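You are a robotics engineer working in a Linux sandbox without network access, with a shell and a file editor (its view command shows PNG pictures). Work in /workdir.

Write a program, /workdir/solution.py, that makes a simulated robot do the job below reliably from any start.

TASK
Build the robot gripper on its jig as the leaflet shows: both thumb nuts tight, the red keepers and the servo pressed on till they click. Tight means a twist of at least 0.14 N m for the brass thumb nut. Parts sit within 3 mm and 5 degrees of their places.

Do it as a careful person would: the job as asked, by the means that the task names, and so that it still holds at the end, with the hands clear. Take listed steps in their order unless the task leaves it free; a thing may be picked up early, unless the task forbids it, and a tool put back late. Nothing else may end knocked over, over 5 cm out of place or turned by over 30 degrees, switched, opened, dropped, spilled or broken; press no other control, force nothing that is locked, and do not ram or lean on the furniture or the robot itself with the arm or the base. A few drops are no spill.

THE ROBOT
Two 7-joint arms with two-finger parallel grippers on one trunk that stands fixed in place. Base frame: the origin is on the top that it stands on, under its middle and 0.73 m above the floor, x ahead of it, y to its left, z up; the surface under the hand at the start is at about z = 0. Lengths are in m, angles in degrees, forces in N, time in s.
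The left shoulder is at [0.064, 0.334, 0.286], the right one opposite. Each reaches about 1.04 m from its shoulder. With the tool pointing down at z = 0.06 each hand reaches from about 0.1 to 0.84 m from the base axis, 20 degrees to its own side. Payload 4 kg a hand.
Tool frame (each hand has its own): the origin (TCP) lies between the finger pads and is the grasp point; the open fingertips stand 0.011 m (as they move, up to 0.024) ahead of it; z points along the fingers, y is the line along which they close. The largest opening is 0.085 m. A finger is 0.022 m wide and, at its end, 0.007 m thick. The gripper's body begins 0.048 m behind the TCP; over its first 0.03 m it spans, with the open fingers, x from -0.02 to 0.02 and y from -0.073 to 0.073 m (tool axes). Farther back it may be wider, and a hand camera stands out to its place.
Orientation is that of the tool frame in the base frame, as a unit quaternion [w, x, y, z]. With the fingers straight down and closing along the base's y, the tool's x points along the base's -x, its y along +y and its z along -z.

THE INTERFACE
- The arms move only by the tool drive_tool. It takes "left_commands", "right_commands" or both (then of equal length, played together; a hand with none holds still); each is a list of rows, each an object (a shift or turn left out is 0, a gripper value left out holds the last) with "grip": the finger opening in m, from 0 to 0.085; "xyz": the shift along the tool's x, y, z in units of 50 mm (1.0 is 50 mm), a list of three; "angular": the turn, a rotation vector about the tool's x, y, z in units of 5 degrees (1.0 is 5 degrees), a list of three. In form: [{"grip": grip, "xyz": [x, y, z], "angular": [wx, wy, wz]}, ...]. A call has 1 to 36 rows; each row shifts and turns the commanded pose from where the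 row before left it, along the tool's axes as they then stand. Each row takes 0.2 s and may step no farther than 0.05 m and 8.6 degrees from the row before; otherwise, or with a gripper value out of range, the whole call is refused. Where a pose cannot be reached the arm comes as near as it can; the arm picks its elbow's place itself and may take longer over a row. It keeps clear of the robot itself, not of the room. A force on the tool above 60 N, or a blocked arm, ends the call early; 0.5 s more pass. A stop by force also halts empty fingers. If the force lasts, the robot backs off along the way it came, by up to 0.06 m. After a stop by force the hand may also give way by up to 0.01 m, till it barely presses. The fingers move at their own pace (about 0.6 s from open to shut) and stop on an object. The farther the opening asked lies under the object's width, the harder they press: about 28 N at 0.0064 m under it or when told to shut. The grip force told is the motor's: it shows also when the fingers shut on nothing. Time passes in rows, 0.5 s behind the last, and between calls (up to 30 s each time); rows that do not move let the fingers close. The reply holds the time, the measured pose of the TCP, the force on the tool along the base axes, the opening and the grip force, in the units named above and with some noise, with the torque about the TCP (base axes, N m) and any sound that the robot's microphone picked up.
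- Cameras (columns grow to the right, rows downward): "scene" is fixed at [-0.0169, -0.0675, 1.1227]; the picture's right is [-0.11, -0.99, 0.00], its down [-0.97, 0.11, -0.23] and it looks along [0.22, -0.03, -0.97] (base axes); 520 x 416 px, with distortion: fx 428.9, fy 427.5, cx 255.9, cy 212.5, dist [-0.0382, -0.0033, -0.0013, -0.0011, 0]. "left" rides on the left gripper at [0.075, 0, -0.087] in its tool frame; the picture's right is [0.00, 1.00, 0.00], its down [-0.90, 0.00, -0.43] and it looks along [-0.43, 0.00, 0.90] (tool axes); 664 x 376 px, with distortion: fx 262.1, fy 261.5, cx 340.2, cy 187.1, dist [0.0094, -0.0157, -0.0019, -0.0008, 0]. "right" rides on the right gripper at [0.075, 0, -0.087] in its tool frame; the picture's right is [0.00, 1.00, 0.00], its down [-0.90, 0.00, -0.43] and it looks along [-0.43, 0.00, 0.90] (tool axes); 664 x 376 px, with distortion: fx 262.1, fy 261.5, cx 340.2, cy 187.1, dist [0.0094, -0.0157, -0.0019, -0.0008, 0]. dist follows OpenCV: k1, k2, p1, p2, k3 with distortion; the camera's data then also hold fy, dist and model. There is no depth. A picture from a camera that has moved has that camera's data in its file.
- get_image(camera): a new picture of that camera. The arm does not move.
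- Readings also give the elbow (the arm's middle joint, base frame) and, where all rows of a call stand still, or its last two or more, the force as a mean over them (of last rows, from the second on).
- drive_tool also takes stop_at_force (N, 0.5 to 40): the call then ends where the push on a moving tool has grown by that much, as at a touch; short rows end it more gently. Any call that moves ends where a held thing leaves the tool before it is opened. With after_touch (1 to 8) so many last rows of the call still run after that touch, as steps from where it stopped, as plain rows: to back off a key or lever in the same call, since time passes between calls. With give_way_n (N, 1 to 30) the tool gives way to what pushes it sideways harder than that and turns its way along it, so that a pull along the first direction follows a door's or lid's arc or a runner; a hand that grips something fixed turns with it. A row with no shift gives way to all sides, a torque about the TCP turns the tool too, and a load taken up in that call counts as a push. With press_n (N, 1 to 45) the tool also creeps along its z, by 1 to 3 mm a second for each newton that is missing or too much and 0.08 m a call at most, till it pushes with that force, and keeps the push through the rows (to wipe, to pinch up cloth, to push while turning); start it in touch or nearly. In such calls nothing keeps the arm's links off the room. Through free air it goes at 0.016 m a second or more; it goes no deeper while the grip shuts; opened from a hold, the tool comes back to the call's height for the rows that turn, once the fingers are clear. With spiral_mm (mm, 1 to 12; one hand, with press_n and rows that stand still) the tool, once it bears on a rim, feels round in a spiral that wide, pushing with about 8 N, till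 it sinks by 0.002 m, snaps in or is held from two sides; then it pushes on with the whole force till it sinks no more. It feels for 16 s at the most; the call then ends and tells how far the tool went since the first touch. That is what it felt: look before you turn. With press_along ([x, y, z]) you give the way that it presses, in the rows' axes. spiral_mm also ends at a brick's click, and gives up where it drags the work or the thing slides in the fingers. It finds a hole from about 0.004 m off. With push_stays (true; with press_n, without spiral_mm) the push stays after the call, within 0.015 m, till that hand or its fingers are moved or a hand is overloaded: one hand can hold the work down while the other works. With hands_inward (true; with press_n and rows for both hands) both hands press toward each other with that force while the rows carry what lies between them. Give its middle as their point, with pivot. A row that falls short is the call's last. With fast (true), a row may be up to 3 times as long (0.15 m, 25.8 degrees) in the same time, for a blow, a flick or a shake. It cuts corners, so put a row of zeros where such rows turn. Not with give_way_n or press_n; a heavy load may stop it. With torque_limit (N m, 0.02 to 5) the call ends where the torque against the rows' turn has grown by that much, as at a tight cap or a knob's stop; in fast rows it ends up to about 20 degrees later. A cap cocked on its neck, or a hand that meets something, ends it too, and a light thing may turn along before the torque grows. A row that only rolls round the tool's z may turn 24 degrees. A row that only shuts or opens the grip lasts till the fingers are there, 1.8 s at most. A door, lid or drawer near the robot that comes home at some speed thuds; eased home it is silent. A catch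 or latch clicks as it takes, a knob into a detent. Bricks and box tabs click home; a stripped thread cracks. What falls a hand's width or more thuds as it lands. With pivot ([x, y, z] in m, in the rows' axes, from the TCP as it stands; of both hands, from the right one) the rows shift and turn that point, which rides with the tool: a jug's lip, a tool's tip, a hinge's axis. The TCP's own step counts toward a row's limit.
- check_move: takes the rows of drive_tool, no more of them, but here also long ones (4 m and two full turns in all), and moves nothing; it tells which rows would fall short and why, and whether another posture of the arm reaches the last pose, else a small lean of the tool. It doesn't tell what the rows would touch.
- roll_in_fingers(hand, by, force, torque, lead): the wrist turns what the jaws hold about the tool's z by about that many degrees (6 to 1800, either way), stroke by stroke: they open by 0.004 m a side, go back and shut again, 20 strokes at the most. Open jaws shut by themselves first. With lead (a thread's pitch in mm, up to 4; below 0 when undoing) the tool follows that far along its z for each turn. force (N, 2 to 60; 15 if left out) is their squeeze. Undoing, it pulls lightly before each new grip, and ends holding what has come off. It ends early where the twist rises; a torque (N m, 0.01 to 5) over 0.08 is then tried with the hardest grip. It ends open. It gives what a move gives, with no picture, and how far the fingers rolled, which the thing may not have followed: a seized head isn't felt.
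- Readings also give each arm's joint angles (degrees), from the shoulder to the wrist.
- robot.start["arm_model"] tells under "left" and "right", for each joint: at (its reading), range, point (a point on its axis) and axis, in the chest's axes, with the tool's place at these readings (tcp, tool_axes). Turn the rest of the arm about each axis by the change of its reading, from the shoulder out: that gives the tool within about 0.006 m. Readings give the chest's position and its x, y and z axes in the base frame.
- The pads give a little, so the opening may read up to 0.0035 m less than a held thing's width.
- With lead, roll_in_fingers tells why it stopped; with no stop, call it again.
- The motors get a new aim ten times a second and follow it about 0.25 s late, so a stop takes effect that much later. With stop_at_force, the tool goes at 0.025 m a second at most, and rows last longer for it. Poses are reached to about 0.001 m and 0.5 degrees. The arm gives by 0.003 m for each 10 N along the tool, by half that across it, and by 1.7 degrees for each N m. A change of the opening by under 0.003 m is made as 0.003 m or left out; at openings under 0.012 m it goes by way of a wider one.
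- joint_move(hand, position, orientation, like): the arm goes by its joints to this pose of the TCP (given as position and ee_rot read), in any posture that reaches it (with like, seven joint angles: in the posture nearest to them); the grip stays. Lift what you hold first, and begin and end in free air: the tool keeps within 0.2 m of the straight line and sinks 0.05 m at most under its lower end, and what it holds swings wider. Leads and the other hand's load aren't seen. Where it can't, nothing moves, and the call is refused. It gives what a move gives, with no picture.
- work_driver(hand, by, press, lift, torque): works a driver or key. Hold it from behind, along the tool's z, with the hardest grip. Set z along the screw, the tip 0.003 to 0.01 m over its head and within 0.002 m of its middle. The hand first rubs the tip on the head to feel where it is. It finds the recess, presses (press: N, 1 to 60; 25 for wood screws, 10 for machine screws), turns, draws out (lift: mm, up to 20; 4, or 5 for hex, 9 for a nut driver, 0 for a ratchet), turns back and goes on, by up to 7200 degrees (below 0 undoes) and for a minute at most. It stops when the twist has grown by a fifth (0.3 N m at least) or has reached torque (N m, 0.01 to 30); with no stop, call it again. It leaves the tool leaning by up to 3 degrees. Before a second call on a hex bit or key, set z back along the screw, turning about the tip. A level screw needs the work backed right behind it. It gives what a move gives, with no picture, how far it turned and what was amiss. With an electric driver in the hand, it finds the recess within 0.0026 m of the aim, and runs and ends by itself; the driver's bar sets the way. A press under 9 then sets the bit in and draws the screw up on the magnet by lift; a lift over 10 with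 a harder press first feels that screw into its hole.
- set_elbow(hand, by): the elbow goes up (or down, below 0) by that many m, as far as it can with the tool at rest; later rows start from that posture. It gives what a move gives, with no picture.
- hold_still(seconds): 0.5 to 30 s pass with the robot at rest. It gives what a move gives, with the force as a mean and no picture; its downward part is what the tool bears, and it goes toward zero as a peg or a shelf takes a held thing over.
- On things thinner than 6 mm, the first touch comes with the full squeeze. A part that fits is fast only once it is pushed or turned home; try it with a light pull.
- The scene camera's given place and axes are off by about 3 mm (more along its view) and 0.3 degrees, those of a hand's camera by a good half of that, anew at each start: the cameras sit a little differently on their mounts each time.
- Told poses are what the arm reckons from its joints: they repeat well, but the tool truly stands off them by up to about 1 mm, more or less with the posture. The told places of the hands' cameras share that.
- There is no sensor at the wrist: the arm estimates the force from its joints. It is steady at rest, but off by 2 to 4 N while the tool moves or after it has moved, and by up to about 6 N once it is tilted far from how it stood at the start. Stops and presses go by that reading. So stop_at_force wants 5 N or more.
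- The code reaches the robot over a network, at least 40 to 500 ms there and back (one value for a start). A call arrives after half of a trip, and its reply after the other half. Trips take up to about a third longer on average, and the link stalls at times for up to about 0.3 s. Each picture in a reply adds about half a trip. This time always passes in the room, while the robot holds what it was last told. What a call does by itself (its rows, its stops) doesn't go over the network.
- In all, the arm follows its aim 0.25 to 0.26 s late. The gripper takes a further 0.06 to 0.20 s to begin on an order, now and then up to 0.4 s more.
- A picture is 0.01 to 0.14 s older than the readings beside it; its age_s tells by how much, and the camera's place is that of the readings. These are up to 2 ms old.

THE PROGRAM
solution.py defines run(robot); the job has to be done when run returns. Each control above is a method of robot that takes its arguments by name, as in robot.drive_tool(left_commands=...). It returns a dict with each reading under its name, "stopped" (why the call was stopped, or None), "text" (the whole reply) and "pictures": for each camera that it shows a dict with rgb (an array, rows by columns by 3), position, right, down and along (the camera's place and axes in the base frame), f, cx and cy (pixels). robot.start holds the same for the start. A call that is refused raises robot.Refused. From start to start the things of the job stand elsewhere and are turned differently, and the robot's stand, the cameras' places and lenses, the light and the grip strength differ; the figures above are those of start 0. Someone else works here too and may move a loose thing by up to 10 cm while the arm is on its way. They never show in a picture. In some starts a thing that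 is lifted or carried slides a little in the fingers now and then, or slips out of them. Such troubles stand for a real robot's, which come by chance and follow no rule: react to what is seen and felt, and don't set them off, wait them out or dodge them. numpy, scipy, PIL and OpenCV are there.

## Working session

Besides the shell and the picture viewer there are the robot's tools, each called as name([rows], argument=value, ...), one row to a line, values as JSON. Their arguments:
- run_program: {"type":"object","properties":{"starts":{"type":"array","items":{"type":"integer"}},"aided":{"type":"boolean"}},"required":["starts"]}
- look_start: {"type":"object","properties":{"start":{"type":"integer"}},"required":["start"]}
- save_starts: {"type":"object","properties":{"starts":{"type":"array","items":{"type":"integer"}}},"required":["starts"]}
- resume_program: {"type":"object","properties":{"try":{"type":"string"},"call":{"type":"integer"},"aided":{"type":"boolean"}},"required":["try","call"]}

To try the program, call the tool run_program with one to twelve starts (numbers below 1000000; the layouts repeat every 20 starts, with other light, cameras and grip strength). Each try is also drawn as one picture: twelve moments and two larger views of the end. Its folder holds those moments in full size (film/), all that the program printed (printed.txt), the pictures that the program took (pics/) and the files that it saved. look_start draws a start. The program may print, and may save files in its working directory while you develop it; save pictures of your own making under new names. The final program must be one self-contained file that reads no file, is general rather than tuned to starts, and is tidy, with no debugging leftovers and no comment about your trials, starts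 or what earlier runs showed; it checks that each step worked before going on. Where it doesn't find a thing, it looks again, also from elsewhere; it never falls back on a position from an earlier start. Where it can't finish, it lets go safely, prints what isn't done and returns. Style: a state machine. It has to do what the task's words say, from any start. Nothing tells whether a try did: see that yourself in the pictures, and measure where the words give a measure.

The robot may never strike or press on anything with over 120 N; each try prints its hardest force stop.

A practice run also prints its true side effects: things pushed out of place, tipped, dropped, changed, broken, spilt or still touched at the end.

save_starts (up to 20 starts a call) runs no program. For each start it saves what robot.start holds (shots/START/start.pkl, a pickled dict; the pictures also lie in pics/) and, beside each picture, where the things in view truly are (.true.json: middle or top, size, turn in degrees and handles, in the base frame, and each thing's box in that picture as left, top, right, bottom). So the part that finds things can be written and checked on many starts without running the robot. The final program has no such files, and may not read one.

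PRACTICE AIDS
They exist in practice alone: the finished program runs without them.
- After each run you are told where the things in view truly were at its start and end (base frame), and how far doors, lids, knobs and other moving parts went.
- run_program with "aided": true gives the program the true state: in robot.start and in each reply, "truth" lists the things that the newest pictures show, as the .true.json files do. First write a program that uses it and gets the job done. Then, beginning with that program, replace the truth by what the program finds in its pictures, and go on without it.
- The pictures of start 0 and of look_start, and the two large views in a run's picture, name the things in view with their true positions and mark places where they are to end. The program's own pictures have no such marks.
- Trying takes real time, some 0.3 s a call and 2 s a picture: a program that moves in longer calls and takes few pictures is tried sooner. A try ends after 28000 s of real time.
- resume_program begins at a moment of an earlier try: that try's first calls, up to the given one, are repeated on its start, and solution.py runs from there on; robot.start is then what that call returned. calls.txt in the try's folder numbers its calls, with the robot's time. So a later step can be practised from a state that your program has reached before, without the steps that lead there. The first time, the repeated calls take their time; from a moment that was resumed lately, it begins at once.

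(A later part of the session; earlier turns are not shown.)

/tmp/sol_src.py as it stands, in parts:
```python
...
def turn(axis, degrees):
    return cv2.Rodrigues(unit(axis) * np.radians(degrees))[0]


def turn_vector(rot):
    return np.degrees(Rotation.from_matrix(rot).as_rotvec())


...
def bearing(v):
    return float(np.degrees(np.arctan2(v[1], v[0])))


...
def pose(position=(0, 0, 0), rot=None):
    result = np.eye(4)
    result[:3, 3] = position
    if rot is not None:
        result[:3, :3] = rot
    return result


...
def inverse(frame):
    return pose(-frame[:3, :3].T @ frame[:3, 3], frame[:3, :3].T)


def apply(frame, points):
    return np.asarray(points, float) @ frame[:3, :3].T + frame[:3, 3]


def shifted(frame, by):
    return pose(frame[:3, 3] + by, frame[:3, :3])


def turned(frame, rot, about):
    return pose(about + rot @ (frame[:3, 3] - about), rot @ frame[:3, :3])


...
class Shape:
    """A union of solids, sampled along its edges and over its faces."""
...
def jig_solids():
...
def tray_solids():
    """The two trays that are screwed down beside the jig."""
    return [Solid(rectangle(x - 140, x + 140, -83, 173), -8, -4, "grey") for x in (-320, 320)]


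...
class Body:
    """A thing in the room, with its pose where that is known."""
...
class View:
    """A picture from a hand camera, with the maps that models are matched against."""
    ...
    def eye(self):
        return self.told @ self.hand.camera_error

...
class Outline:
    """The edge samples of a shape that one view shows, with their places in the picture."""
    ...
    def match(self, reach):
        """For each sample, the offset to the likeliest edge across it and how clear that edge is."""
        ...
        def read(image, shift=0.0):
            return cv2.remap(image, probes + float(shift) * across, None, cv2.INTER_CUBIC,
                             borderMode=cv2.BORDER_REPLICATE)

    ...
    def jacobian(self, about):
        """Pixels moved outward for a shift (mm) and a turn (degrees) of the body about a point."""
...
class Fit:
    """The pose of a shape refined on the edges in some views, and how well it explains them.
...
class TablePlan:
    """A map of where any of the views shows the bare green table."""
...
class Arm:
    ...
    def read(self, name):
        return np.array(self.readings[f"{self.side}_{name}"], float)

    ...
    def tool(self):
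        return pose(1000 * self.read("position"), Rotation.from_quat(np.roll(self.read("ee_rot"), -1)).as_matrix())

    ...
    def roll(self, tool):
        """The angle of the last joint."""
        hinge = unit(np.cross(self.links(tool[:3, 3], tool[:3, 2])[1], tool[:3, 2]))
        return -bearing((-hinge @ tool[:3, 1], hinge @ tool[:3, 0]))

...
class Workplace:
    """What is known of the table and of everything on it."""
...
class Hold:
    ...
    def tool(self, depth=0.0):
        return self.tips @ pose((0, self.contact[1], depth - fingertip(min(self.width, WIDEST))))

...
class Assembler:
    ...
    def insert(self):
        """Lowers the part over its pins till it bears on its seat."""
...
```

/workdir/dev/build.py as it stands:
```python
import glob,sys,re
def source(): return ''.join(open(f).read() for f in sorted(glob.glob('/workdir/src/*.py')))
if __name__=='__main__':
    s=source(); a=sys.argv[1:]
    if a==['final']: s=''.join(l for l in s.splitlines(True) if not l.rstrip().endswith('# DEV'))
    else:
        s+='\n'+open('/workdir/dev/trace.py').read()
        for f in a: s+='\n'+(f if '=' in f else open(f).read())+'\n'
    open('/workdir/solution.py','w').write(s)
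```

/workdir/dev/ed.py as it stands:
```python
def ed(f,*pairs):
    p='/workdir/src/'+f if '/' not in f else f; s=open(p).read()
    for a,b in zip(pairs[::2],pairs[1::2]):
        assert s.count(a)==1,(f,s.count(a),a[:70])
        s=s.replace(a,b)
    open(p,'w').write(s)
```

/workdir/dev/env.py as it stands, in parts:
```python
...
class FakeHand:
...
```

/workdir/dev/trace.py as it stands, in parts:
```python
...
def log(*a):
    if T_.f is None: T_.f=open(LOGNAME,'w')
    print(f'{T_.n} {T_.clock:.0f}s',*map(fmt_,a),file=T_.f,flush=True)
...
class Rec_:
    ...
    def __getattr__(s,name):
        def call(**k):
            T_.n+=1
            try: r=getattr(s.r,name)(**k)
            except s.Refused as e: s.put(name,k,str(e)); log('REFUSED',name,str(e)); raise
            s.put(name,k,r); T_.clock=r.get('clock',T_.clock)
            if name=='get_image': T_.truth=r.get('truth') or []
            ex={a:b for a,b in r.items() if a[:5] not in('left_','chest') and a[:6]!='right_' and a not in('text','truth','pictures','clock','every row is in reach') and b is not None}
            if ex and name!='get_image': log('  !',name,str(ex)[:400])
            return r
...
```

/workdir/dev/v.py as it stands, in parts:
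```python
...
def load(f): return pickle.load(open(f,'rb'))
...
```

```bash
cd /workdir; cd dev; python3 - <<'EOF'
from ed import ed
ed('/workdir/dev/trace.py',"and b is not None}","and b is not None and 'joints allow' not in a}","log('  !',name,str(ex)[:400])","log('  !',name,str(ex).replace('the force on the tool changed by as much as was asked; the commanded pose now lies on the row\\'s line, as far along as the tool got','touch')[:400])")
EOF
cat > rv.py <<'EOF'
from env import *
def calls(run):
    f=open(f'/workdir/runs/{run}/calls.pkl','rb'); L=[]
    while True:
        try: L.append(pickle.load(f))
        except EOFError: return L
def tool_of(r,s): return pose(1000*np.array(r[s+'_position']),Rotation.from_quat(np.roll(r[s+'_ee_rot'],-1)).as_matrix())
class Run:
    def __init__(s,run):
        s.run=run; s.L=calls(run); s.hands={k:FakeHand(k) for k in('left','right')}; s.rd=[]; rd={}
        for name,k,r in s.L:
            if isinstance(r,dict): rd={**rd,**r}
            s.rd.append(rd)
        s.cks=sorted(int(f.split('ck')[-1][:-4]) for f in glob.glob(f'/workdir/runs/{run}/ck*.pkl'))
        s.lines=open(f'/workdir/runs/{run}/log.txt').read().splitlines(); s.off=int(s.lines[0].split()[0])
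        s.pics=[i+s.off for i,c in enumerate(s.L) if c[0]=='get_image']
    def state(s,n): return [l.split()[3] for l in s.lines if ' STATE ' in l and int(l.split()[0])<n][-1]
    def ck(s,n): return load(f'/workdir/runs/{s.run}/ck{max([c for c in s.cks if c<n] or s.cks[:1])}.pkl')
    def world(s,n,W):
        d=s.ck(n)
        for p,q in zip(W.parts,d['parts']): p.pose,p.mounted,p.fixed=q
        W.jig.pose=W.trays.pose=d['jig']; W.leaflet.pose=d['leaflet']; W.wall.pose=d['wall']; W.plan=TablePlan.__new__(TablePlan); W.plan.__dict__=d['plan']
        for h,e in zip(s.hands.values(),d['err']): h.camera_error=e
        return W
    def view(s,n):
        i=n-s.off; name,k,r=s.L[i]; side=k['camera']; h=s.hands[side]; h.tool=tool_of(s.rd[i],side); h.opening=float(np.clip(1000*s.rd[i][side+'_opening'],0,85))
        d=dict(r['pictures'][side]); f=f'/workdir/runs/{s.run}/pics/{n:03d}_{side}.png'
        if s.off and os.path.exists(f'/workdir/runs/{s.run}/pics/{s.pics[0]-s.off:03d}_{s.L[s.pics[0]-s.off][1]["camera"]}.png'): f=f'/workdir/runs/{s.run}/pics/{i:03d}_{side}.png'
        d['rgb']=cv2.imread(f)[:,:,::-1]; v=View(d,h); v.name=f'{n}{side[0]}'; v.truth=r.get('truth'); return v
EOF
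cat > /tmp/a.py <<'EOF'
import sys; sys.path.insert(0,'/workdir/dev')
from rv import *
R=Run('010_start11'); cmd={s:tool_of(R.L[0][2],s) for s in('left','right')}
for i,(name,k,r) in enumerate(R.L[:160]):
    if name!='drive_tool': continue
    s='left' if 'left_commands' in k else 'right'; m0=tool_of(R.rd[i-1],s); D=np.eye(4)
    for row in k[s+'_commands']:
        w=5*np.array(row.get('angular',[0,0,0.])); D=D@pose(50*np.array(row.get('xyz',[0,0,0.])),turn(w,np.linalg.norm(w)))
    cmd[s]=cmd[s]@D; m=tool_of(r,s)
    if i>70: print(i,s[0],'move',np.round(m[:3,3]-m0[:3,3]),'m-cmd',np.round(m[:3,3]-cmd[s][:3,3],1),'m-goal',np.round(m[:3,3]-(m0@D)[:3,3],1),'STOP' if r['stopped'] else '')
    if r['stopped']: cmd[s][2,3]=m[2,3]
EOF
python3 /tmp/a.py
```

```text
71 r move [ 0. -0.  0.] m-cmd [ 0.4  0.1 -0.1] m-goal [ 0.1 -0.1  0.5] 
72 r move [-4. -3. 45.] m-cmd [-0.4  0.3  0. ] m-goal [-0.6  0.2  0.1] 
74 r move [223. 115.  15.] m-cmd [-0.2  0.   0.9] m-goal [ 0.6 -0.9 -0.2] 
77 r move [ -2.  66. -20.] m-cmd [-0.9 -0.2  0.6] m-goal [-0.4 -0.3 -0.3] 
79 r move [ -3.   2. -44.] m-cmd [-0.4  0.9  0.7] m-goal [0.3 1.1 0.1] 
80 r move [ -2.  -2. -16.] m-cmd [0.  0.4 0.5] m-goal [ 0.4 -0.6 -0.3] 
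81 r move [-0.  0.  0.] m-cmd [-0.1  0.4  1. ] m-goal [-0.1  0.   0.5] 
82 r move [-0. -0. 14.] m-cmd [-0.5  0.2  0.8] m-goal [-0.4 -0.2 -0.2] 
84 r move [ -80. -122.    4.] m-cmd [-0.8  0.8  0.8] m-goal [-0.1  0.4  0.3] 
86 r move [ 0. -1. -8.] m-cmd [-0.6  0.5  0.5] m-goal [ 0.2 -0.3 -0.2] 
87 r move [0. 0. 0.] m-cmd [-0.4  0.4  0.4] m-goal [ 0.2 -0.  -0.1] 
88 r move [  0.   0. -10.] m-cmd [-0.   0.8  3.1] m-goal [0.3 0.3 2.7] 
89 r move [ 0.  0. -0.] m-cmd [-0.   0.9  3. ] m-goal [ 0.   0.1 -0.1] 
90 r move [ 0. -0. 43.] m-cmd [0.2 0.2 1.2] m-goal [ 0.5 -0.4 -1.8] 
91 r move [-1. -0. -1.] m-cmd [-0.5 -0.1  0.5] m-goal [-0.7 -0.3 -0.7] 
94 r move [ -79. -749.  191.] m-cmd [-0.7  0.3 -0.9] m-goal [0.9 1.5 3.3] 
96 l move [ 263. -150. -151.] m-cmd [-0.7  0.2 -1.5] m-goal [-0.2  1.1 -1.2] 
99 l move [-29. -59. -18.] m-cmd [-0.8  0.4 -1. ] m-goal [0.1 0.2 0.3] 
101 l move [  0.  -1. -45.] m-cmd [-0.8  0.2 -1.3] m-goal [-0.2 -0.3 -0.4] 
102 l move [  0.   0. -16.] m-cmd [-0.7 -0.1 -1.3] m-goal [ 0.2 -0.2  0. ] 
103 l move [ 0. -0.  0.] m-cmd [-0.7 -0.3 -0.9] m-goal [ 0.  -0.2  0.4] 
104 l move [-0.  1. 14.] m-cmd [-1.   0.6 -1. ] m-goal [-0.3  0.8 -0.1] 
106 l move [-196. -413.    6.] m-cmd [ 0.1  0.1 -2.1] m-goal [-0.6  0.3 -2.5] 
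108 l move [ 0. -1.  4.] m-cmd [ 0.7 -0.2 -1.2] m-goal [ 0.6 -0.3  0.8] 
110 l move [-1.  1. -9.] m-cmd [ 0.2  0.  -1.9] m-goal [-0.5  0.2 -0.6] 
111 l move [ 0. -0.  1.] m-cmd [ 0.1  0.  -1.6] m-goal [-0.2  0.   0.3] 
112 l move [ 1. -0. -1.] m-cmd [ 0.6 -0.2 -1.9] m-goal [ 0.5 -0.2 -0.3] 
113 l move [-0. -0. -3.] m-cmd [ 0.6 -0.6  7.9] m-goal [ 0.1 -0.5  9.8] STOP
114 l move [0. 0. 0.] m-cmd [ 0.7 -0.6  0. ] m-goal [0.1 0.  0. ] 
115 l move [ 0. -0. 45.] m-cmd [ 0.9 -0.7  0.4] m-goal [ 0.2 -0.   0.4] 
116 l move [ 0. -0. -0.] m-cmd [ 0.9 -0.8  0.1] m-goal [ 0.  -0.1 -0.3] 
119 l move [-32. 553.  26.] m-cmd [-0.6 -0.8  1.1] m-goal [-2.6 -0.1  1.3] 
122 l move [ 67.   7. -25.] m-cmd [ 0.2 -0.8  0.6] m-goal [ 0.8 -0.1 -0.7] 
124 l move [ -4.  -3. -42.] m-cmd [-0.6 -0.2  0.7] m-goal [-0.8  0.5  0.2] 
125 l move [  1.  -2. -16.] m-cmd [-0.3 -0.8  1. ] m-goal [ 0.3 -0.7  0.2] 
126 l move [ 0. -0.  0.] m-cmd [-0.3 -0.9  1.1] m-goal [ 0.  -0.1  0.1] 
127 l move [-0.  0. 14.] m-cmd [-0.4 -0.5  1.1] m-goal [-0.1  0.5 -0. ] 
129 l move [  54. -556.    8.] m-cmd [ 0.1 -0.9  0.5] m-goal [-1.7 -0.6 -0.1] 
131 l move [ 1.  1. -7.] m-cmd [ 0.5 -0.2  0.4] m-goal [ 0.4  0.7 -0.1] 
132 l move [ 0. -2.  0.] m-cmd [ 1.3 -1.1  0.3] m-goal [ 0.8 -0.8 -0.1] 
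133 l move [-1.  1.  1.] m-cmd [ 0.8 -0.9  1. ] m-goal [-0.5  0.2  0.7] 
134 l move [  1.   0. -11.] m-cmd [ 1.4 -0.4  4.1] m-goal [0.6 0.6 3.1] STOP
135 l move [-1. -0. -0.] m-cmd [ 0.3 -0.7 -0.1] m-goal [-1.1 -0.3 -0.1] 
136 l move [-1.  0. 45.] m-cmd [-0.1 -0.1  0.3] m-goal [-0.2  0.6  0.4] 
137 l move [ 1.  0. -0.] m-cmd [ 0.8 -0.1 -0.1] m-goal [ 0.9  0.  -0.4] 
140 l move [  22. -263.   35.] m-cmd [ 1.2 -0.2 -1.5] m-goal [-0.7 -0.4 -2.4] 
143 l move [-64.  -0. -16.] m-cmd [ 1.1 -0.4  0.1] m-goal [-0.2 -0.4  1.8] 
145 l move [ -1.   1. -47.] m-cmd [ 1.3 -0.3 -1.4] m-goal [ 0.2  0.3 -1.5] 
146 l move [ -0.  -1. -14.] m-cmd [ 1.1 -0.6 -0.4] m-goal [-0.2 -0.3  1. ] 
147 l move [-0.  0.  0.] m-cmd [ 1.  -0.5 -0.2] m-goal [-0.1  0.1  0.2] 
148 l move [ 0. -0. 14.] m-cmd [ 1.2 -0.7 -0.6] m-goal [ 0.2 -0.2 -0.4] 
150 l move [-29. 291.  22.] m-cmd [ 0.4 -0.4 -0.4] m-goal [-0.5  0.2  0.5] 
152 l move [ 1. -1. -8.] m-cmd [ 0.7 -0.6 -0.6] m-goal [ 0.3 -0.2 -0.3] 
153 l move [-0.  0.  0.] m-cmd [ 0.6 -0.6 -0.9] m-goal [-0.2 -0.  -0.3] 
154 l move [  0.   1. -20.] m-cmd [0.5 0.3 1.2] m-goal [-0.2  0.9  2.1] STOP
155 l move [-0. -0. -0.] m-cmd [ 0.1 -0.2 -0.1] m-goal [-0.4 -0.5 -0.1] 
156 l move [ 0.  1. 45.] m-cmd [0.2 0.1 0.2] m-goal [0.2 0.1 0.3] 
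157 l move [ 0. -0. -0.] m-cmd [ 0.2 -0.   0. ] m-goal [ 0.  -0.1 -0.2] 
```

```bash
cd /workdir; cat > dev/ba.py <<'EOF'
from rv import *
from scipy.linalg import block_diag
SH=[np.array([62.4,334.8,286.]),np.array([62.4,-334.8,286.])]
W=Workplace(SH); BENCH=Shape(jig_solids()+tray_solids(),2,2)
def bundle(run,sig_int=(0.01,3,3,0.01,0.005),verbose=False):
    R=Run(run); items=[]
    for n in R.pics:
        R.world(n,W); v=R.view(n); st=R.state(n)
        if st in('align','lay_down'): others=[Body(p.shape,p.pose) for p in W.parts if p.pose is not None]
        else: others=[Body(p.shape,p.pose) for p in W.parts if p.pose is not None]
        v.f0=v.focal.copy(); v.m0=v.middle.copy(); v.d0=v.distortion.copy(); v.t0=v.told.copy(); v.e=np.zeros(6); v.st=st
        f=Fit(BENCH,W.jig.pose,[v],others,(3,3,3,.5,.5,.5),most=1500)
        if f.in_sight>0.15 and f.edges>0.3:
            v.told=W.jig.pose@inverse(f.pose)@v.told; v.others=others; items.append(v)
    jig=W.jig.pose; intr={k:np.zeros(5) for k in R.hands}
    for it in range(4):
        N=3+22+6*len(items); H=np.zeros((N,N)); g=np.zeros(N); cost=0;wsum=0
        for j,v in enumerate(items):
            o=Outline(BENCH,jig,v,v.others,2500); off,cl=o.match(2); w=cl**2*o.length/(1+(off/.5)**2)**2/4
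            J=o.jacobian(jig[:3,3]); Jc=-o.jacobian(v.eye[:3,3])@np.kron(np.eye(2),v.told[:3,:3]); Jv=-o.jacobian(v.tool[:3,3])
            d=o.pixels-v.middle; r2=np.sum((d/v.focal)**2,1); rad=np.sum(o.outward*d,1)
            Ji=np.column_stack([rad,o.outward,rad*r2,o.outward[:,1]*d[:,1]])
            h=3+11*(v.hand.side=='right'); idx=np.r_[0:3,h:h+11,25+6*j:31+6*j]; A=np.hstack([J[:,[0,1,5]],Jc,Ji,Jv])
            H[np.ix_(idx,idx)]+=A.T@(w[:,None]*A); g[idx]+=A.T@(w*off); cost+=w@off**2; wsum+=w.sum()
        cur=[np.zeros(3)]
        for k,h in R.hands.items(): cur+=[h.camera_error[:3,3],turn_vector(h.camera_error[:3,:3]),intr[k]]
        for v in items:
            E=v.told@inverse(v.t0); v.e=np.append(apply(E,v.tool[:3,3])-v.tool[:3,3],turn_vector(E[:3,:3])); cur.append(v.e)
        cur=np.concatenate(cur); P=1/np.concatenate([[50]*3]+[[2,2,3,.25,.25,.25,*sig_int]]*2+[[.5,.5,.5,.06,.06,.06]]*len(items))**2
        C=np.linalg.inv(H+np.diag(P)); x=C@(g-P*cur)
        jig=shifted(turned(jig,turn(Z,x[2]),jig[:3,3]),[x[0],x[1],0])
        for i,(k,h) in enumerate(R.hands.items()):
            y=x[3+11*i:14+11*i]; e=h.camera_error; h.camera_error=pose(e[:3,3]+y[:3],turn(y[3:6],np.linalg.norm(y[3:6]))@e[:3,:3]); intr[k]=intr[k]+y[6:]
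        for j,v in enumerate(items):
            y=x[25+6*j:31+6*j]; v.told=shifted(turned(v.told,turn(y[3:],np.linalg.norm(y[3:])),v.tool[:3,3]),y[:3]); I=intr[v.hand.side]
            v.focal=v.f0*(1+I[0])*[1,1+I[4]]; v.middle=v.m0+I[1:3]; v.distortion=v.d0+[I[3],0,0,0,0]
    print(run,len(items),'rms',np.sqrt(cost/wsum).round(3),'jig',jig[:3,3],round(bearing(jig[:3,0]),2))
    for i,(k,h) in enumerate(R.hands.items()):
        print('  ',k,h.camera_error[:3,3],turn_vector(h.camera_error[:3,:3]),'intr',intr[k]*[100,1,1,100,100],'sd',np.sqrt(np.diag(C))[3+11*i:14+11*i]*[1,1,1,1,1,1,100,1,1,100,100],'old',R.ck(0)['err'][i][:3,3])
        E=np.array([v.e for v in items if v.hand is h]); print('     arm err mean',E.mean(0),'sd',E.std(0))
    if verbose:
        for v in items: print(v.name,v.st,np.round(v.tool[:3,3]),round(bearing(-v.tool[:3,0])),v.e)
if __name__=='__main__':
    for r in sys.argv[1:]: bundle(r); bundle(r,(1e-6,)*5)
EOF
cd dev; (python3 ba.py 010_start11 010_start12 > /tmp/o0 2>&1 & python3 ba.py 010_start14 010_start8 > /tmp/o1 2>&1; wait; cat /tmp/o0 /tmp/o1)
```

```text
[ WARN:0@1.573] global loadsave.cpp:275 findDecoder imread_('/workdir/runs/010_start11/pics/006_left.png'): can't open/read file: check file path/integrity
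Traceback (most recent call last):
  File "/workdir/dev/ba.py", line 44, in <module>
    for r in sys.argv[1:]: bundle(r); bundle(r,(1e-6,)*5)
                           ~~~~~~^^^
  File "/workdir/dev/ba.py", line 8, in bundle
    R.world(n,W); v=R.view(n); st=R.state(n)
                    ~~~~~~^^^
  File "/workdir/dev/rv.py", line 29, in view
    d['rgb']=cv2.imread(f)[:,:,::-1]; v=View(d,h); v.name=f'{n}{side[0]}'; v.truth=r.get('truth'); return v
             ~~~~~~~~~~~~~^^^^^^^^^^
TypeError: 'NoneType' object is not subscriptable
[ WARN:0@1.602] global loadsave.cpp:275 findDecoder imread_('/workdir/runs/010_start14/pics/006_left.png'): can't open/read file: check file path/integrity
Traceback (most recent call last):
  File "/workdir/dev/ba.py", line 44, in <module>
    for r in sys.argv[1:]: bundle(r); bundle(r,(1e-6,)*5)
                           ~~~~~~^^^
  File "/workdir/dev/ba.py", line 8, in bundle
    R.world(n,W); v=R.view(n); st=R.state(n)
                    ~~~~~~^^^
  File "/workdir/dev/rv.py", line 29, in view
    d['rgb']=cv2.imread(f)[:,:,::-1]; v=View(d,h); v.name=f'{n}{side[0]}'; v.truth=r.get('truth'); return v
             ~~~~~~~~~~~~~^^^^^^^^^^
TypeError: 'NoneType' object is not subscriptable
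```

```bash
cd /workdir; ls runs/010_start11/ runs/010_start11/pics | head -90 | tr '\n' ' '; head -12 runs/010_start11/calls.txt | cut -c1-150; du -sh runs/010_start11; df -h . | tail -1
```

```text
runs/010_start11/: calls.pkl calls.txt ck117.pkl ck138.pkl ck158.pkl ck168.pkl ck177.pkl ck197.pkl ck218.pkl ck237.pkl ck257.pkl ck283.pkl ck38.pkl ck55.pkl ck72.pkl ck92.pkl film film.png log.txt pics printed.txt solution.py  runs/010_start11/pics: 000_left.json 000_left.png 000_right.json 000_right.png 000_scene.json 000_scene.png 003_left.json 003_left.png 007_left.json 007_left.png 010_left.json 010_left.png 014_left.json 014_left.png 017_left.json 017_left.png 021_left.json 021_left.png 027_right.json 027_right.png 030_right.json 030_right.png 034_right.json 034_right.png 038_right.json 038_right.png 041_right.json 041_right.png 045_right.json 045_right.png 049_right.json 049_right.png 053_right.json 053_right.png 062_right.json 062_right.png 070_right.json 070_right.png 074_right.json 074_right.png 082_right.json 082_right.png 091_right.json 091_right.png 094_right.json 094_right.png 103_right.json 103_right.png 111_right.json 111_right.png 117_left.json 117_left.png 120_left.json 120_left.png 129_left.json 129_left.png 131_left.json 131_left.png 140_left.json 140_left.png 143_left.json 143_left.png 147_left.json 147_left.png 155_left.json 1 1.0 s check_move
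2 4.4 s drive_tool
3 4.6 s get_image
4 5.0 s check_move
5 7.2 s drive_tool
6 7.4 s get_image
7 7.8 s check_move
8 10.0 s drive_tool
9 10.2 s get_image
10 10.6 s check_move
11 16.1 s drive_tool
12 16.2 s get_image
50M	runs/010_start11
/dev/vda        252G  2.2G   79G   3% /
```

```bash
cd /workdir/dev; python3 - <<'EOF'
import re
s=open('rv.py').read()
a=s.index("        d=dict(r['pictures']"); b=s.index("        d['rgb']=")
s=s[:a]+"        d=dict(r['pictures'][side]); F=sorted(glob.glob(f'/workdir/runs/{s.run}/pics/*.png'),key=lambda f:int(os.path.basename(f).split('_')[0])); f=F[len(F)-len(s.pics)+s.pics.index(n)]; assert side in f\n"+s[b:]
open('rv.py','w').write(s)
EOF
(python3 ba.py 010_start11 010_start12 > /tmp/o0 2>&1 & python3 ba.py 010_start14 010_start8 > /tmp/o1 2>&1; wait; cat /tmp/o0 /tmp/o1)
```

```text
010_start11 46 rms 0.259 jig [320.22 100.01   8.  ] -90.06
   left [-0.69 -0.78 -1.12] [ 0.01  0.06 -0.12] intr [ 0.67 -1.02 -0.22 -0.13 -0.57] sd [0.28 0.4  0.45 0.08 0.05 0.04 0.2  0.38 0.56 0.1  0.1 ] old [ 0.34  0.57 -1.14]
     arm err mean [ 0.57  0.06  0.    0.01 -0.02  0.  ] sd [0.22 0.47 0.37 0.01 0.01 0.03]
   right [-2.45  0.12 -0.66] [-0.23  0.21 -0.26] intr [ 0.56 -0.07  0.58 -0.31 -0.05] sd [0.2  0.33 0.38 0.07 0.03 0.03 0.18 0.24 0.48 0.05 0.09] old [-2.01  0.49  0.33]
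     arm err mean [-0.31 -0.03 -0.   -0.    0.01  0.  ] sd [0.5  0.58 0.73 0.04 0.03 0.05]
010_start11 46 rms 0.263 jig [320.22 100.02   8.  ] -90.09
   left [-0.52 -0.87 -0.53] [-0.04  0.23 -0.15] intr [ 0. -0. -0. -0. -0.] sd [0.21 0.22 0.16 0.04 0.04 0.04 0.   0.   0.   0.   0.  ] old [ 0.34  0.57 -1.14]
     arm err mean [ 0.57 -0.01  0.    0.01 -0.02  0.  ] sd [0.24 0.45 0.4  0.02 0.02 0.02]
   right [-2.41  0.36 -0.07] [-0.05  0.21 -0.22] intr [ 0. -0. -0. -0.  0.] sd [0.15 0.14 0.11 0.03 0.02 0.03 0.   0.   0.   0.   0.  ] old [-2.01  0.49  0.33]
     arm err mean [-0.3   0.   -0.01 -0.    0.01  0.  ] sd [0.5  0.58 0.76 0.04 0.03 0.05]
010_start12 53 rms 0.252 jig [319.38  -0.79   8.  ] -90.14
   left [ 0.96 -0.45  0.32] [-0.11  0.3  -0.1 ] intr [ 0.48  0.45  0.73 -0.14 -0.29] sd [0.3  0.36 0.46 0.09 0.05 0.04 0.19 0.38 0.6  0.12 0.12] old [ 0.14 -1.13  0.62]
     arm err mean [-0.28 -0.5   0.02 -0.01  0.01  0.  ] sd [0.49 0.54 0.65 0.04 0.02 0.02]
   right [-2.23 -2.16 -0.71] [-0.15  0.08  0.11] intr [-0.05  0.28 -0.63 -0.16 -0.02] sd [0.2  0.33 0.35 0.05 0.03 0.03 0.16 0.21 0.45 0.05 0.08] old [-1.09 -1.57 -0.9 ]
     arm err mean [ 0.12  0.22  0.    0.   -0.   -0.  ] sd [0.32 0.52 0.59 0.03 0.02 0.04]
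010_start12 53 rms 0.252 jig [319.38  -0.82   8.  ] -90.14
   left [ 0.83 -0.7   0.99] [-0.01  0.25 -0.08] intr [ 0.  0. -0. -0. -0.] sd [0.23 0.2  0.15 0.03 0.04 0.04 0.   0.   0.   0.   0.  ] old [ 0.14 -1.13  0.62]
     arm err mean [-0.3  -0.51  0.01 -0.01  0.01  0.  ] sd [0.49 0.56 0.67 0.03 0.02 0.02]
   right [-2.35 -1.81 -1.13] [-0.19  0.06  0.13] intr [ 0.  0. -0. -0. -0.] sd [0.14 0.14 0.09 0.02 0.02 0.03 0.   0.   0.   0.   0.  ] old [-1.09 -1.57 -0.9 ]
     arm err mean [ 0.13  0.22  0.    0.   -0.   -0.  ] sd [0.32 0.5  0.59 0.03 0.02 0.04]
010_start14 43 rms 0.258 jig [320.06 -50.26   8.  ] -90.08
   left [ 0.72 -1.13 -2.27] [-0.51  0.11  0.1 ] intr [ 0.93  0.16  1.02 -0.33 -0.51] sd [0.28 0.41 0.47 0.07 0.04 0.04 0.2  0.35 0.55 0.1  0.1 ] old [ 1.02 -0.92 -0.72]
     arm err mean [-0.56  0.1   0.    0.01  0.02  0.  ] sd [0.39 0.56 0.55 0.03 0.03 0.04]
   right [-0.87 -0.91 -1.98] [0.05 0.08 0.25] intr [ 0.22 -0.12 -1.9  -0.11 -0.16] sd [0.22 0.34 0.41 0.07 0.03 0.03 0.19 0.27 0.5  0.06 0.1 ] old [-0.88 -0.26 -2.25]
     arm err mean [ 0.44 -0.08 -0.01 -0.01 -0.01 -0.  ] sd [0.49 0.75 0.74 0.03 0.03 0.03]
010_start14 43 rms 0.262 jig [320.02 -50.29   8.  ] -90.07
   left [ 0.57 -1.3  -1.13] [-0.33  0.14  0.07] intr [ 0.  0. -0. -0. -0.] sd [0.19 0.21 0.14 0.04 0.03 0.03 0.   0.   0.   0.   0.  ] old [ 1.02 -0.92 -0.72]
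     arm err mean [-0.56  0.09 -0.    0.01  0.02  0.  ] sd [0.42 0.52 0.65 0.03 0.03 0.04]
   right [-0.88 -0.37 -2.09] [-0.19  0.1   0.24] intr [ 0.  0. -0. -0. -0.] sd [0.16 0.18 0.12 0.04 0.03 0.03 0.   0.   0.   0.   0.  ] old [-0.88 -0.26 -2.25]
     arm err mean [ 0.44 -0.07 -0.01 -0.01 -0.01 -0.  ] sd [0.49 0.73 0.78 0.03 0.03 0.03]
010_start8 42 rms 0.261 jig [319.57 100.73   8.  ] -90.0
   left [ 0.24  0.54 -2.61] [-0.04 -0.07  0.02] intr [-0.01 -0.36 -0.11 -0.16 -0.28] sd [0.21 0.34 0.4  0.06 0.03 0.03 0.19 0.24 0.49 0.05 0.09] old [ 1.19 -0.16 -2.2 ]
     arm err mean [ 0.12  0.04 -0.01  0.01 -0.   -0.  ] sd [0.47 0.46 0.7  0.03 0.02 0.05]
   right [-2.25  1.35 -1.08] [-0.3  -0.03  0.04] intr [ 0.83 -0.35  1.33 -0.68  0.15] sd [0.41 0.55 0.62 0.1  0.07 0.05 0.25 0.49 0.71 0.15 0.14] old [-1.4   1.44  1.35]
     arm err mean [-0.45 -0.14  0.01 -0.01  0.02 -0.  ] sd [0.28 0.56 0.54 0.03 0.02 0.01]
010_start8 42 rms 0.265 jig [319.52 100.65   8.  ] -90.0
   left [ 0.48  0.32 -3.01] [-0.11 -0.06  0.01] intr [ 0. -0. -0. -0. -0.] sd [0.16 0.15 0.1  0.03 0.02 0.03 0.   0.   0.   0.   0.  ] old [ 1.19 -0.16 -2.2 ]
     arm err mean [ 0.12  0.02 -0.01  0.01 -0.   -0.  ] sd [0.45 0.46 0.7  0.03 0.02 0.06]
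   right [-1.73  2.17 -0.03] [ 0.16 -0.08  0.01] intr [ 0. -0.  0. -0.  0.] sd [0.32 0.28 0.22 0.05 0.06 0.04 0.   0.   0.   0.   0.  ] old [-1.4   1.44  1.35]
     arm err mean [-0.43 -0.09  0.01 -0.01  0.01 -0.  ] sd [0.39 0.58 0.64 0.03 0.03 0.02]
```

```bash
cd /workdir; for s in 12 14 8; do echo == $s; grep -E " (held|jig|short|inspect|pressed|gone|closed 0)" runs/010_start$s/log.txt | cut -d' ' -f1,3- | cut -c1-110 | tr -s ' ' | awk '/inspect/{print p2" | "p1" | "p0" | "$0} /pressed|gone|closed/{print} {p2=p1;p1=p0;p0=$0}' | sed -E 's/corr[^|]*//; s/open [0-9.]+//' | cut -c1-300; done
```

```text
== 12
99 held 0.62 d [-0.28 0.42 -0.14] rot [-0.11 -0.1 0.01]  | 99 jig 0.70 [ 0.1 -1.12 -0.07] [-0.1 0.02 0.06] | 103 short 0.33 [0.25 0.35 0.33] 0.15 [-0.5 -0.7 1. ] | 105 STATE inspect
99 jig 0.70 [ 0.1 -1.12 -0.07] [-0.1 0.02 0.06] | 103 short 0.33 [0.25 0.35 0.33] 0.15 [-0.5 -0.7 1. ] | 105 STATE inspect | 107 inspect palm plate 0.81 [-0.15 0.13 0.52] [ 0.06 0.04 -0.07]
135 held 0.56 d [ 0.21 -0.17 0.18] rot [-0.1 0.09 0.3 ]  | 135 jig 0.74 [ 0.43 -0.68 -0.58] [-0.08 -0.03 0.16] | 139 short 0.41 [-0.42 0.27 0.41] 0.40 [ 1. -0.1 1.7] | 141 STATE inspect
135 jig 0.74 [ 0.43 -0.68 -0.58] [-0.08 -0.03 0.16] | 139 short 0.41 [-0.42 0.27 0.41] 0.40 [ 1. -0.1 1.7] | 141 STATE inspect | 143 inspect blue-dot finger 0.71 [-0.13 0.12 -0.76] [-0.23 -0.43 0.4 ]
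176 held 0.45 d [-0.22 -0.83 -0. ] rot [ 0.33 -0.15 -0.12]  | 176 jig 0.58 [1.02 0.19 0.08] [0.01 0.05 0.16] | 180 short 0.60 [0.33 0.08 0.6 ] 0.35 [-0.6 1. 5.9] | 182 STATE inspect
176 jig 0.58 [1.02 0.19 0.08] [0.01 0.05 0.16] | 180 short 0.60 [0.33 0.08 0.6 ] 0.35 [-0.6 1. 5.9] | 182 STATE inspect | 184 inspect yellow-dot finger 0.64 [-0.24 0.03 0.32] [-0.19 0.09 0.18]
197 held 0.71 d [-0.02 -0.11 0.2 ] rot [ 0.04 -0.55 -0.19]  | 197 jig 0.64 [0.79 0.71 0.03] [-0.04 0.01 0.27] | 200 short -0.21 [ 0.18 0.1 -0.21] 0.41 [-0.2 -0.6 0.9] | 202 STATE inspect
197 jig 0.64 [0.79 0.71 0.03] [-0.04 0.01 0.27] | 200 short -0.21 [ 0.18 0.1 -0.21] 0.41 [-0.2 -0.6 0.9] | 202 STATE inspect | 204 inspect orange link 0.73 [ 0.03 -0.14 -0.58] [ 1.62 2.07 -0.15]
219 held 0.76 d [ 0.43 0.86 -0.22] rot [-0.4 -0.73 0.9 ]  | 219 jig 0.70 [ 0.42 -0.24 -0.06] [-0.01 0.07 0.16] | 223 short -0.10 [-0.3 0.72 -0.09] 0.36 [-0.6 -1. 4.7] | 225 STATE inspect
219 jig 0.70 [ 0.42 -0.24 -0.06] [-0.01 0.07 0.16] | 223 short -0.10 [-0.3 0.72 -0.09] 0.36 [-0.6 -1. 4.7] | 225 STATE inspect | 227 inspect orange link 0.82 [-0.02 -0.05 -0.95] [-0.77 -0.93 0.22]
242 held 0.63 d [-0.52 -0.02 0.6 ] rot [ 0.05 -0.49 0.09]  | 242 jig 0.66 [-0.13 -1.36 -0.43] [-0.02 0.07 0.15] | 246 short 0.30 [-0.35 -0.02 0.31] 0.05 [ 0.1 -1.7 0. ] | 248 STATE inspect
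242 jig 0.66 [-0.13 -1.36 -0.43] [-0.02 0.07 0.15] | 246 short 0.30 [-0.35 -0.02 0.31] 0.05 [ 0.1 -1.7 0. ] | 248 STATE inspect | 250 inspect blue gear arm 0.60 [-0.1 -0. 0.82] [-0.03 -0.54 -0.08]
263 held 0.73 d [-0.29 0.04 -0.48] rot [ 0.36 -0.13 0.13]  | 263 jig 0.71 [0.06 0.16 0.03] [-0.1 -0.01 0.07] | 267 short 0.22 [-0.57 0.43 0.2 ] 0.24 [-1.7 -1.6 7. ] | 269 STATE inspect
263 jig 0.71 [0.06 0.16 0.03] [-0.1 -0.01 0.07] | 267 short 0.22 [-0.57 0.43 0.2 ] 0.24 [-1.7 -1.6 7. ] | 269 STATE inspect | 271 inspect yellow gear arm 0.82 [-0.1 -0.08 -0.78] [ 0.13 -0.83 0.29]
286 held 0.57 d [-0.34 0.45 0.38] rot [2.39 0.08 0.04]  | 286 jig 0.68 [0.4 0.48 0.48] [ 0. -0.04 0.03] | 290 short -0.04 [ 0.29 0.11 -0.04] 0.12 [0.3 0.9 6.3] | 292 STATE inspect
286 jig 0.68 [0.4 0.48 0.48] [ 0. -0.04 0.03] | 290 short -0.04 [ 0.29 0.11 -0.04] 0.12 [0.3 0.9 6.3] | 292 STATE inspect | 294 inspect wrist stub 0.64 [ 0.11 0.14 -0.18] [ 0.3 1.21 -0.07]
307 held 0.59 d [ 0.3 -0.63 0.02] rot [-0.29 -0.77 1.54]  | 307 jig 0.66 [ 1.33 0.66 -0.49] [0.07 0. 0.11] | 311 short 2.32 [ 0.04 -0.47 2.34] 0.11 [-0.5 -1.1 2.9] | 313 STATE inspect
307 jig 0.66 [ 1.33 0.66 -0.49] [0.07 0. 0.11] | 311 short 2.32 [ 0.04 -0.47 2.34] 0.11 [-0.5 -1.1 2.9] | 313 STATE inspect | 315 inspect red keeper 0.74 [-0.1 0.01 1.33] [0.25 0.53 0.11]
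318 pressed 1.46 [ 0.57 -0.38 0.06] 0.2
== 14
70 held 0.65 d [ 1.16 -0.39 -0.52] rot [ 0.42 -0.21 -0.14]  | 70 jig 0.75 [-0.77 -0.12 0.2 ] [0.06 0.07 0.12] | 73 short 0.42 [ 0.21 -0.09 0.42] 0.39 [-1.7 -0.8 2.1] | 75 STATE inspect
70 jig 0.75 [-0.77 -0.12 0.2 ] [0.06 0.07 0.12] | 73 short 0.42 [ 0.21 -0.09 0.42] 0.39 [-1.7 -0.8 2.1] | 75 STATE inspect | 77 inspect palm plate 0.81 [0. 0.2 0.51] [ 0.19 -0.08 -0.16]
94 held 0.57 d [1.16 0.98 0.58] rot [0.26 0.01 0.25]  | 94 jig 0.61 [ 0.64 -0.93 0.25] [-0.01 0.01 -0.02] | 96 short -1.09 [-0.27 0.6 -1.09] 0.13 [-0.3 2. 5.4] | 98 STATE inspect
94 jig 0.61 [ 0.64 -0.93 0.25] [-0.01 0.01 -0.02] | 96 short -1.09 [-0.27 0.6 -1.09] 0.13 [-0.3 2. 5.4] | 98 STATE inspect | 100 inspect blue-dot finger 0.70 [-0.03 0.12 -0.82] [-0.15 0.22 0.25]
132 held 0.62 d [-0.51 1.06 -0.18] rot [-0.15 0.14 0.13]  | 132 jig 0.65 [ 0.84 -0.31 -0.14] [ 0. -0.03 -0.17] | 136 short 0.28 [0.76 0.27 0.32] 0.27 [-0.4 0.3 2.2] | 138 STATE inspect
132 jig 0.65 [ 0.84 -0.31 -0.14] [ 0. -0.03 -0.17] | 136 short 0.28 [0.76 0.27 0.32] 0.27 [-0.4 0.3 2.2] | 138 STATE inspect | 140 inspect yellow-dot finger 0.68 [ 0.2 0.21 -0.27] [-0.25 -0.55 0.31]
157 held 0.76 d [-1.27 -0.59 0.01] rot [-0.22 -0.04 0.01]  | 157 jig 0.70 [-1.02 0.8 -0.01] [-0.23 -0.03 0.28] | 160 short 0.32 [0.16 0.13 0.32] 0.34 [-0.7 -1.5 3.6] | 162 STATE inspect
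157 jig 0.70 [-1.02 0.8 -0.01] [-0.23 -0.03 0.28] | 160 short 0.32 [0.16 0.13 0.32] 0.34 [-0.7 -1.5 3.6] | 162 STATE inspect | 164 inspect orange link 0.82 [-0.03 0.05 0.36] [-0.34 -0.42 0.3 ]
177 held 0.71 d [-1.17 0.51 -0.2 ] rot [-0.01 -0.13 0.22]  | 177 jig 0.60 [-0.6 0.61 -0.2 ] [-0.05 0.2 0.09] | 181 short 0.14 [ 0.54 -0.05 0.15] 0.46 [-2.5 -2.6 9.9] | 183 STATE inspect
177 jig 0.60 [-0.6 0.61 -0.2 ] [-0.05 0.2 0.09] | 181 short 0.14 [ 0.54 -0.05 0.15] 0.46 [-2.5 -2.6 9.9] | 183 STATE inspect | 185 inspect orange link 0.75 [0.12 0.15 0.22] [-1.11 1.12 0.18]
198 held 0.51 d [-0.29 0.03 -0.07] rot [-0.03 -0.4 0.22]  | 198 jig 0.63 [-0.78 0.76 0.01] [-0.24 -0.02 0.17] | 202 short -0.19 [-0.59 -0.03 -0.19] 0.15 [-1.7 -0.7 3.5] | 204 STATE inspect
198 jig 0.63 [-0.78 0.76 0.01] [-0.24 -0.02 0.17] | 202 short -0.19 [-0.59 -0.03 -0.19] 0.15 [-1.7 -0.7 3.5] | 204 STATE inspect | 206 inspect blue gear arm 0.57 [-0.12 -0. 0.64] [ 0.04 -0.25 0.07]
222 held 0.67 d [-0.34 0.17 -0.39] rot [ 0.1 -0.01 0.1 ]  | 222 jig 0.58 [ 0.49 0.36 -0.03] [0. 0.1 0.06] | 226 short 0.49 [ 0.17 -0.21 0.49] 0.20 [-1.2 1.4 1.9] | 228 STATE inspect
222 jig 0.58 [ 0.49 0.36 -0.03] [0. 0.1 0.06] | 226 short 0.49 [ 0.17 -0.21 0.49] 0.20 [-1.2 1.4 1.9] | 228 STATE inspect | 230 inspect yellow gear arm 0.64 [ 0.14 0.32 -0.36] [0.2 0.86 0.12]
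243 held 0.63 d [-0.2 -0.67 0.43] rot [-0.23 0.43 -0.1 ]  | 243 jig 0.68 [0.51 0.25 0.79] [-0.01 0.11 0.16] | 247 short -0.77 [-0.14 -0.03 -0.77] 0.50 [-0.4 0.2 3.9] | 249 STATE inspect
243 jig 0.68 [0.51 0.25 0.79] [-0.01 0.11 0.16] | 247 short -0.77 [-0.14 -0.03 -0.77] 0.50 [-0.4 0.2 3.9] | 249 STATE inspect | 251 inspect wrist stub 0.65 [ 0.02 0.09 -0.97] [ 0.46 -0.39 0.08]
269 held 0.60 d [-0.75 -0.46 -0.1 ] rot [-0.17 0.11 1.37]  | 269 jig 0.67 [-1.38 1.07 0.81] [ 0.02 -0.05 0.19] | 272 short 1.30 [ 0.09 -0.07 1.3 ] 0.39 [-2.4 -1.2 2.5] | 274 STATE inspect
269 jig 0.67 [-1.38 1.07 0.81] [ 0.02 -0.05 0.19] | 272 short 1.30 [ 0.09 -0.07 1.3 ] 0.39 [-2.4 -1.2 2.5] | 274 STATE inspect | 276 inspect red keeper 0.79 [-0.08 -0.03 1.41] [ 0.43 -0.62 0.16]
279 pressed 1.43 [ 0.88 0.57 -0.04] e: 14.9
== 8
68 held 0.63 d [-0.74 0.69 -0.2 ] rot [ 0.01 -0.02 0.05]  | 68 jig 0.54 [ 0.28 -0.88 -0.5 ] [-0. 0. 0.03] | 70 short 0.71 [0.45 0.54 0.7 ] 0.11 [-0.6 -0.2 2.7] | 72 STATE inspect
68 jig 0.54 [ 0.28 -0.88 -0.5 ] [-0. 0. 0.03] | 70 short 0.71 [0.45 0.54 0.7 ] 0.11 [-0.6 -0.2 2.7] | 72 STATE inspect | 74 inspect palm plate 0.75 [0.54 0.21 1.2 ] [ 0.79 -0.3 -0.18]
90 held 0.58 d [-0.28 -0.04 -0.46] rot [-0.07 -0.43 -0.15]  | 90 jig 0.74 [-0.87 0.17 -0.94] [ 0.01 0.09 -0.28] | 94 short -1.04 [-0.34 0.26 -1.03] 0.48 [ 0.5 -1.5 5.7] | 96 STATE inspect
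90 jig 0.74 [-0.87 0.17 -0.94] [ 0.01 0.09 -0.28] | 94 short -1.04 [-0.34 0.26 -1.03] 0.48 [ 0.5 -1.5 5.7] | 96 STATE inspect | 98 inspect blue-dot finger 0.68 [-0.69 0. -0.73] [0.06 0.48 0.19]
129 held 0.55 d [-0.19 0.88 -0.22] rot [-0.97 -0.1 -0.19]  | 129 jig 0.58 [-0.72 -0.19 -0.45] [ 0.01 -0.13 -0.35] | 131 short -1.33 [ 0.39 0.37 -1.32] 0.36 [-0.6 1.2 4.6] | 133 STATE inspect
129 jig 0.58 [-0.72 -0.19 -0.45] [ 0.01 -0.13 -0.35] | 131 short -1.33 [ 0.39 0.37 -1.32] 0.36 [-0.6 1.2 4.6] | 133 STATE inspect | 135 inspect yellow-dot finger 0.71 [ 0.98 -0.22 -0.28] [-0.3 -2.07 0.22]
148 held 0.77 d [1.13 0.92 0.5 ] rot [ 0.27 0.2 -0.25]  | 148 jig 0.69 [-1.05 0.29 0.41] [ 0.02 0.02 -0.07] | 151 short -0.69 [ 0.39 -0.15 -0.7 ] 0.16 [ 1.2 -0.7 6.1] | 153 STATE inspect
148 jig 0.69 [-1.05 0.29 0.41] [ 0.02 0.02 -0.07] | 151 short -0.69 [ 0.39 -0.15 -0.7 ] 0.16 [ 1.2 -0.7 6.1] | 153 STATE inspect | 155 inspect orange link 0.85 [-0. 0.1 -0.02] [-0.49 -0.1 -0.09]
170 held 0.73 d [0.92 1.08 1.1 ] rot [-0. 0.3 -0.15]  | 170 jig 0.58 [-1.41 -1.08 -0.54] [-0.02 0.03 0.11] | 174 short 0.53 [-0.38 -0.41 0.53] 0.50 [ 1.8 -2.2 0.1] | 176 STATE inspect
170 jig 0.58 [-1.41 -1.08 -0.54] [-0.02 0.03 0.11] | 174 short 0.53 [-0.38 -0.41 0.53] 0.50 [ 1.8 -2.2 0.1] | 176 STATE inspect | 178 inspect orange link 0.79 [-0.09 -0.15 0.38] [ 1.89 -1.68 0.15]
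193 held 0.66 d [-0.34 0.68 0.01] rot [-0.16 -0.25 0.01]  | 193 jig 0.74 [-0.6 0.34 0.02] [ 0.05 0.06 -0.05] | 197 short 0.35 [-0.09 -0.44 0.35] 0.20 [ 0.4 -1.9 0.9] | 199 STATE inspect
193 jig 0.74 [-0.6 0.34 0.02] [ 0.05 0.06 -0.05] | 197 short 0.35 [-0.09 -0.44 0.35] 0.20 [ 0.4 -1.9 0.9] | 199 STATE inspect | 201 inspect blue gear arm 0.74 [ 0.25 -0.45 -0.06] [0.15 0.12 0.18]
214 held 0.55 d [-0.03 0.77 0.01] rot [-0.44 -0.1 -0.28]  | 214 jig 0.63 [-1.38 -1.08 -1.42] [-0. -0.03 -0.11] | 218 short 1.36 [0.24 0.35 1.36] 0.33 [ 1.2 -1.7 0.6] | 220 STATE inspect
214 jig 0.63 [-1.38 -1.08 -1.42] [-0. -0.03 -0.11] | 218 short 1.36 [0.24 0.35 1.36] 0.33 [ 1.2 -1.7 0.6] | 220 STATE inspect | 222 inspect yellow gear arm 0.64 [0.09 0.22 0.24] [-0.02 0.36 -0.34]
237 held 0.60 d [ 0.59 0.99 -0.52] rot [-0.53 0.48 0.45]  | 237 jig 0.73 [-1.11 0.41 -0.4 ] [ 0.01 -0.04 -0.02] | 239 short -0.37 [ 0.59 -0.17 -0.37] 0.13 [ 1.5 -1.6 1.2] | 241 STATE inspect
237 jig 0.73 [-1.11 0.41 -0.4 ] [ 0.01 -0.04 -0.02] | 239 short -0.37 [ 0.59 -0.17 -0.37] 0.13 [ 1.5 -1.6 1.2] | 241 STATE inspect | 243 inspect wrist stub 0.69 [ 0.53 0.12 -0.88] [ 0.46 -0.07 0.46]
258 held 0.54 d [0.01 0.56 0.36] rot [0.3 0.83 1.93]  | 258 jig 0.62 [ 0.82 -0.27 -0.86] [0.02 0.02 0.07] | 262 short 2.50 [ 0.01 -0.04 2.5 ] 0.25 [-0.2 0.1 1.7] | 264 STATE inspect
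258 jig 0.62 [ 0.82 -0.27 -0.86] [0.02 0.02 0.07] | 262 short 2.50 [ 0.01 -0.04 2.5 ] 0.25 [-0.2 0.1 1.7] | 264 STATE inspect | 266 inspect red keeper 0.71 [0.13 0.03 1.56] [0.51 0.54 0.04]
269 pressed 1.48 [1.07 0.97 0.06] e: 30.5
```

```bash
cd /workdir; cat > dev/cl.py <<'EOF'
from rv import *
R=Run(sys.argv[1]); a,b=int(sys.argv[2]),int(sys.argv[3])
for n in range(a,min(b+1,len(R.L)+R.off)):
    name,k,r=R.L[n-R.off]
    if name in('get_image','check_move','start') or not isinstance(r,dict): print(n,name,r if not isinstance(r,dict) else r['text'][:150] if name=='check_move' and 'fall short' in r['text'] else ''); continue
    s=k.get('hand') or ('left' if 'left_commands' in k else 'right'); T=tool_of(r,s)
    print(n,round(r['clock'],1),name[:5],s[0],len(k.get(s+'_commands',[])),{a:b for a,b in k.items() if 'commands' not in a and a not in('hand','position','orientation','like')},np.round(T[:3,3],1),round(bearing(-T[:3,0]),1),'F',r[s+'_force'],'M',r[s+'_moment'],'o',round(r[s+'_opening']*1000,1),r[s+'_gripper_force'],(r['stopped'] or '')[:60],r.get('heard',''),r[s+'_joint angles'] if len(sys.argv)>4 else '')
EOF
cd dev; python3 cl.py 010_start11 278 288; python3 cl.py 010_start8 262 271
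```

```text
278 397.8 drive l 2 {} [268.   45.8  66. ] 104.3 F [-1.8, 0.6, -0.2] M [-0.13, -0.3, -0.03] o 14.8 43.0   
279 399.8 drive l 4 {'stop_at_force': 8} [268.5  45.9  56.5] 103.9 F [-1.6, -0.1, -0.4] M [0.05, -0.33, 0.13] o 14.8 43.0 stopped in row 4 (left hand): the force on the tool changed   
280 401.0 drive l 2 {} [268.5  45.9  56.4] 103.9 F [-1.2, -0.2, -1.2] M [0.03, -0.33, 0.14] o 20.3 0.0   
281 402.3 drive l 3 {} [267.8  46.2 101.6] 104.0 F [-0.2, -0.6, -2.0] M [0.1, -0.12, -0.07] o 20.3 0.1   
282 403.8 drive l 2 {} [267.8  46.1 101.4] 104.0 F [-0.3, -0.7, -2.1] M [0.12, -0.13, -0.07] o 85.1 0.1   
283 get_image 
284 406.8 drive l 4 {} [268.1  46.3  75.3] 104.0 F [-0.8, 1.2, 0.8] M [-0.16, -0.08, 0.06] o 0.0 32.6   
285 408.6 drive l 5 {'stop_at_force': 6} [269.   46.1  63.7] 103.9 F [-1.1, 1.4, 1.3] M [-0.25, -0.18, 0.21] o 0.0 32.7 stopped in row 5 (left hand): the force on the tool changed   
286 411.3 drive l 10 {'press_n': 32} [268.8  45.8  62.1] 104.0 F [-4.9, 7.2, 32.2] M [-0.05, -0.25, 0.22] o 0.0 33.0  snap 
287 412.6 drive l 3 {} [267.8  46.3  79.8] 104.0 F [-1.7, 0.3, -0.9] M [-0.09, -0.39, -0.15] o 0.0 33.1   
288 check_move 
262 410.3 drive r 4 {'stop_at_force': 8} [268.3  46.3  57. ] -74.5 F [-0.2, 0.1, 1.7] M [-0.05, 0.02, 0.08] o 14.8 41.1 stopped in row 4 (right hand): the force on the tool changed  
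263 411.6 drive r 2 {} [268.3  46.3  56.9] -74.5 F [0.1, 0.2, 1.0] M [-0.05, 0.04, 0.08] o 20.4 0.0   
264 413.0 drive r 3 {} [267.8  46.7 102.2] -74.5 F [-1.4, -1.3, 0.2] M [0.25, 0.04, 0.22] o 20.4 0.1   
265 414.8 drive r 2 {} [267.7  46.7 101.8] -74.5 F [-1.5, -1.2, 0.3] M [0.24, 0.01, 0.21] o 85.1 0.0   
266 get_image 
267 418.1 drive r 4 {} [269.   46.6  75.9] -74.5 F [1.3, -0.4, 0.5] M [0.0, 0.35, 0.1] o 0.0 30.8   
268 420.0 drive r 5 {'stop_at_force': 6} [269.   47.7  63.7] -74.5 F [-0.1, -1.8, 3.0] M [0.49, 0.06, 0.3] o 0.0 31.6 stopped in row 5 (right hand): the force on the tool changed  
269 422.8 drive r 10 {'press_n': 32} [269.3  47.9  62.3] -74.5 F [-2.6, -7.3, 31.4] M [-0.1, 0.16, 0.17] o 0.0 30.5  snap 
270 424.2 drive r 3 {} [267.4  46.6  78.3] -74.5 F [-0.1, -0.3, -1.3] M [0.13, 0.13, 0.05] o 0.0 30.9   
271 check_move 
```

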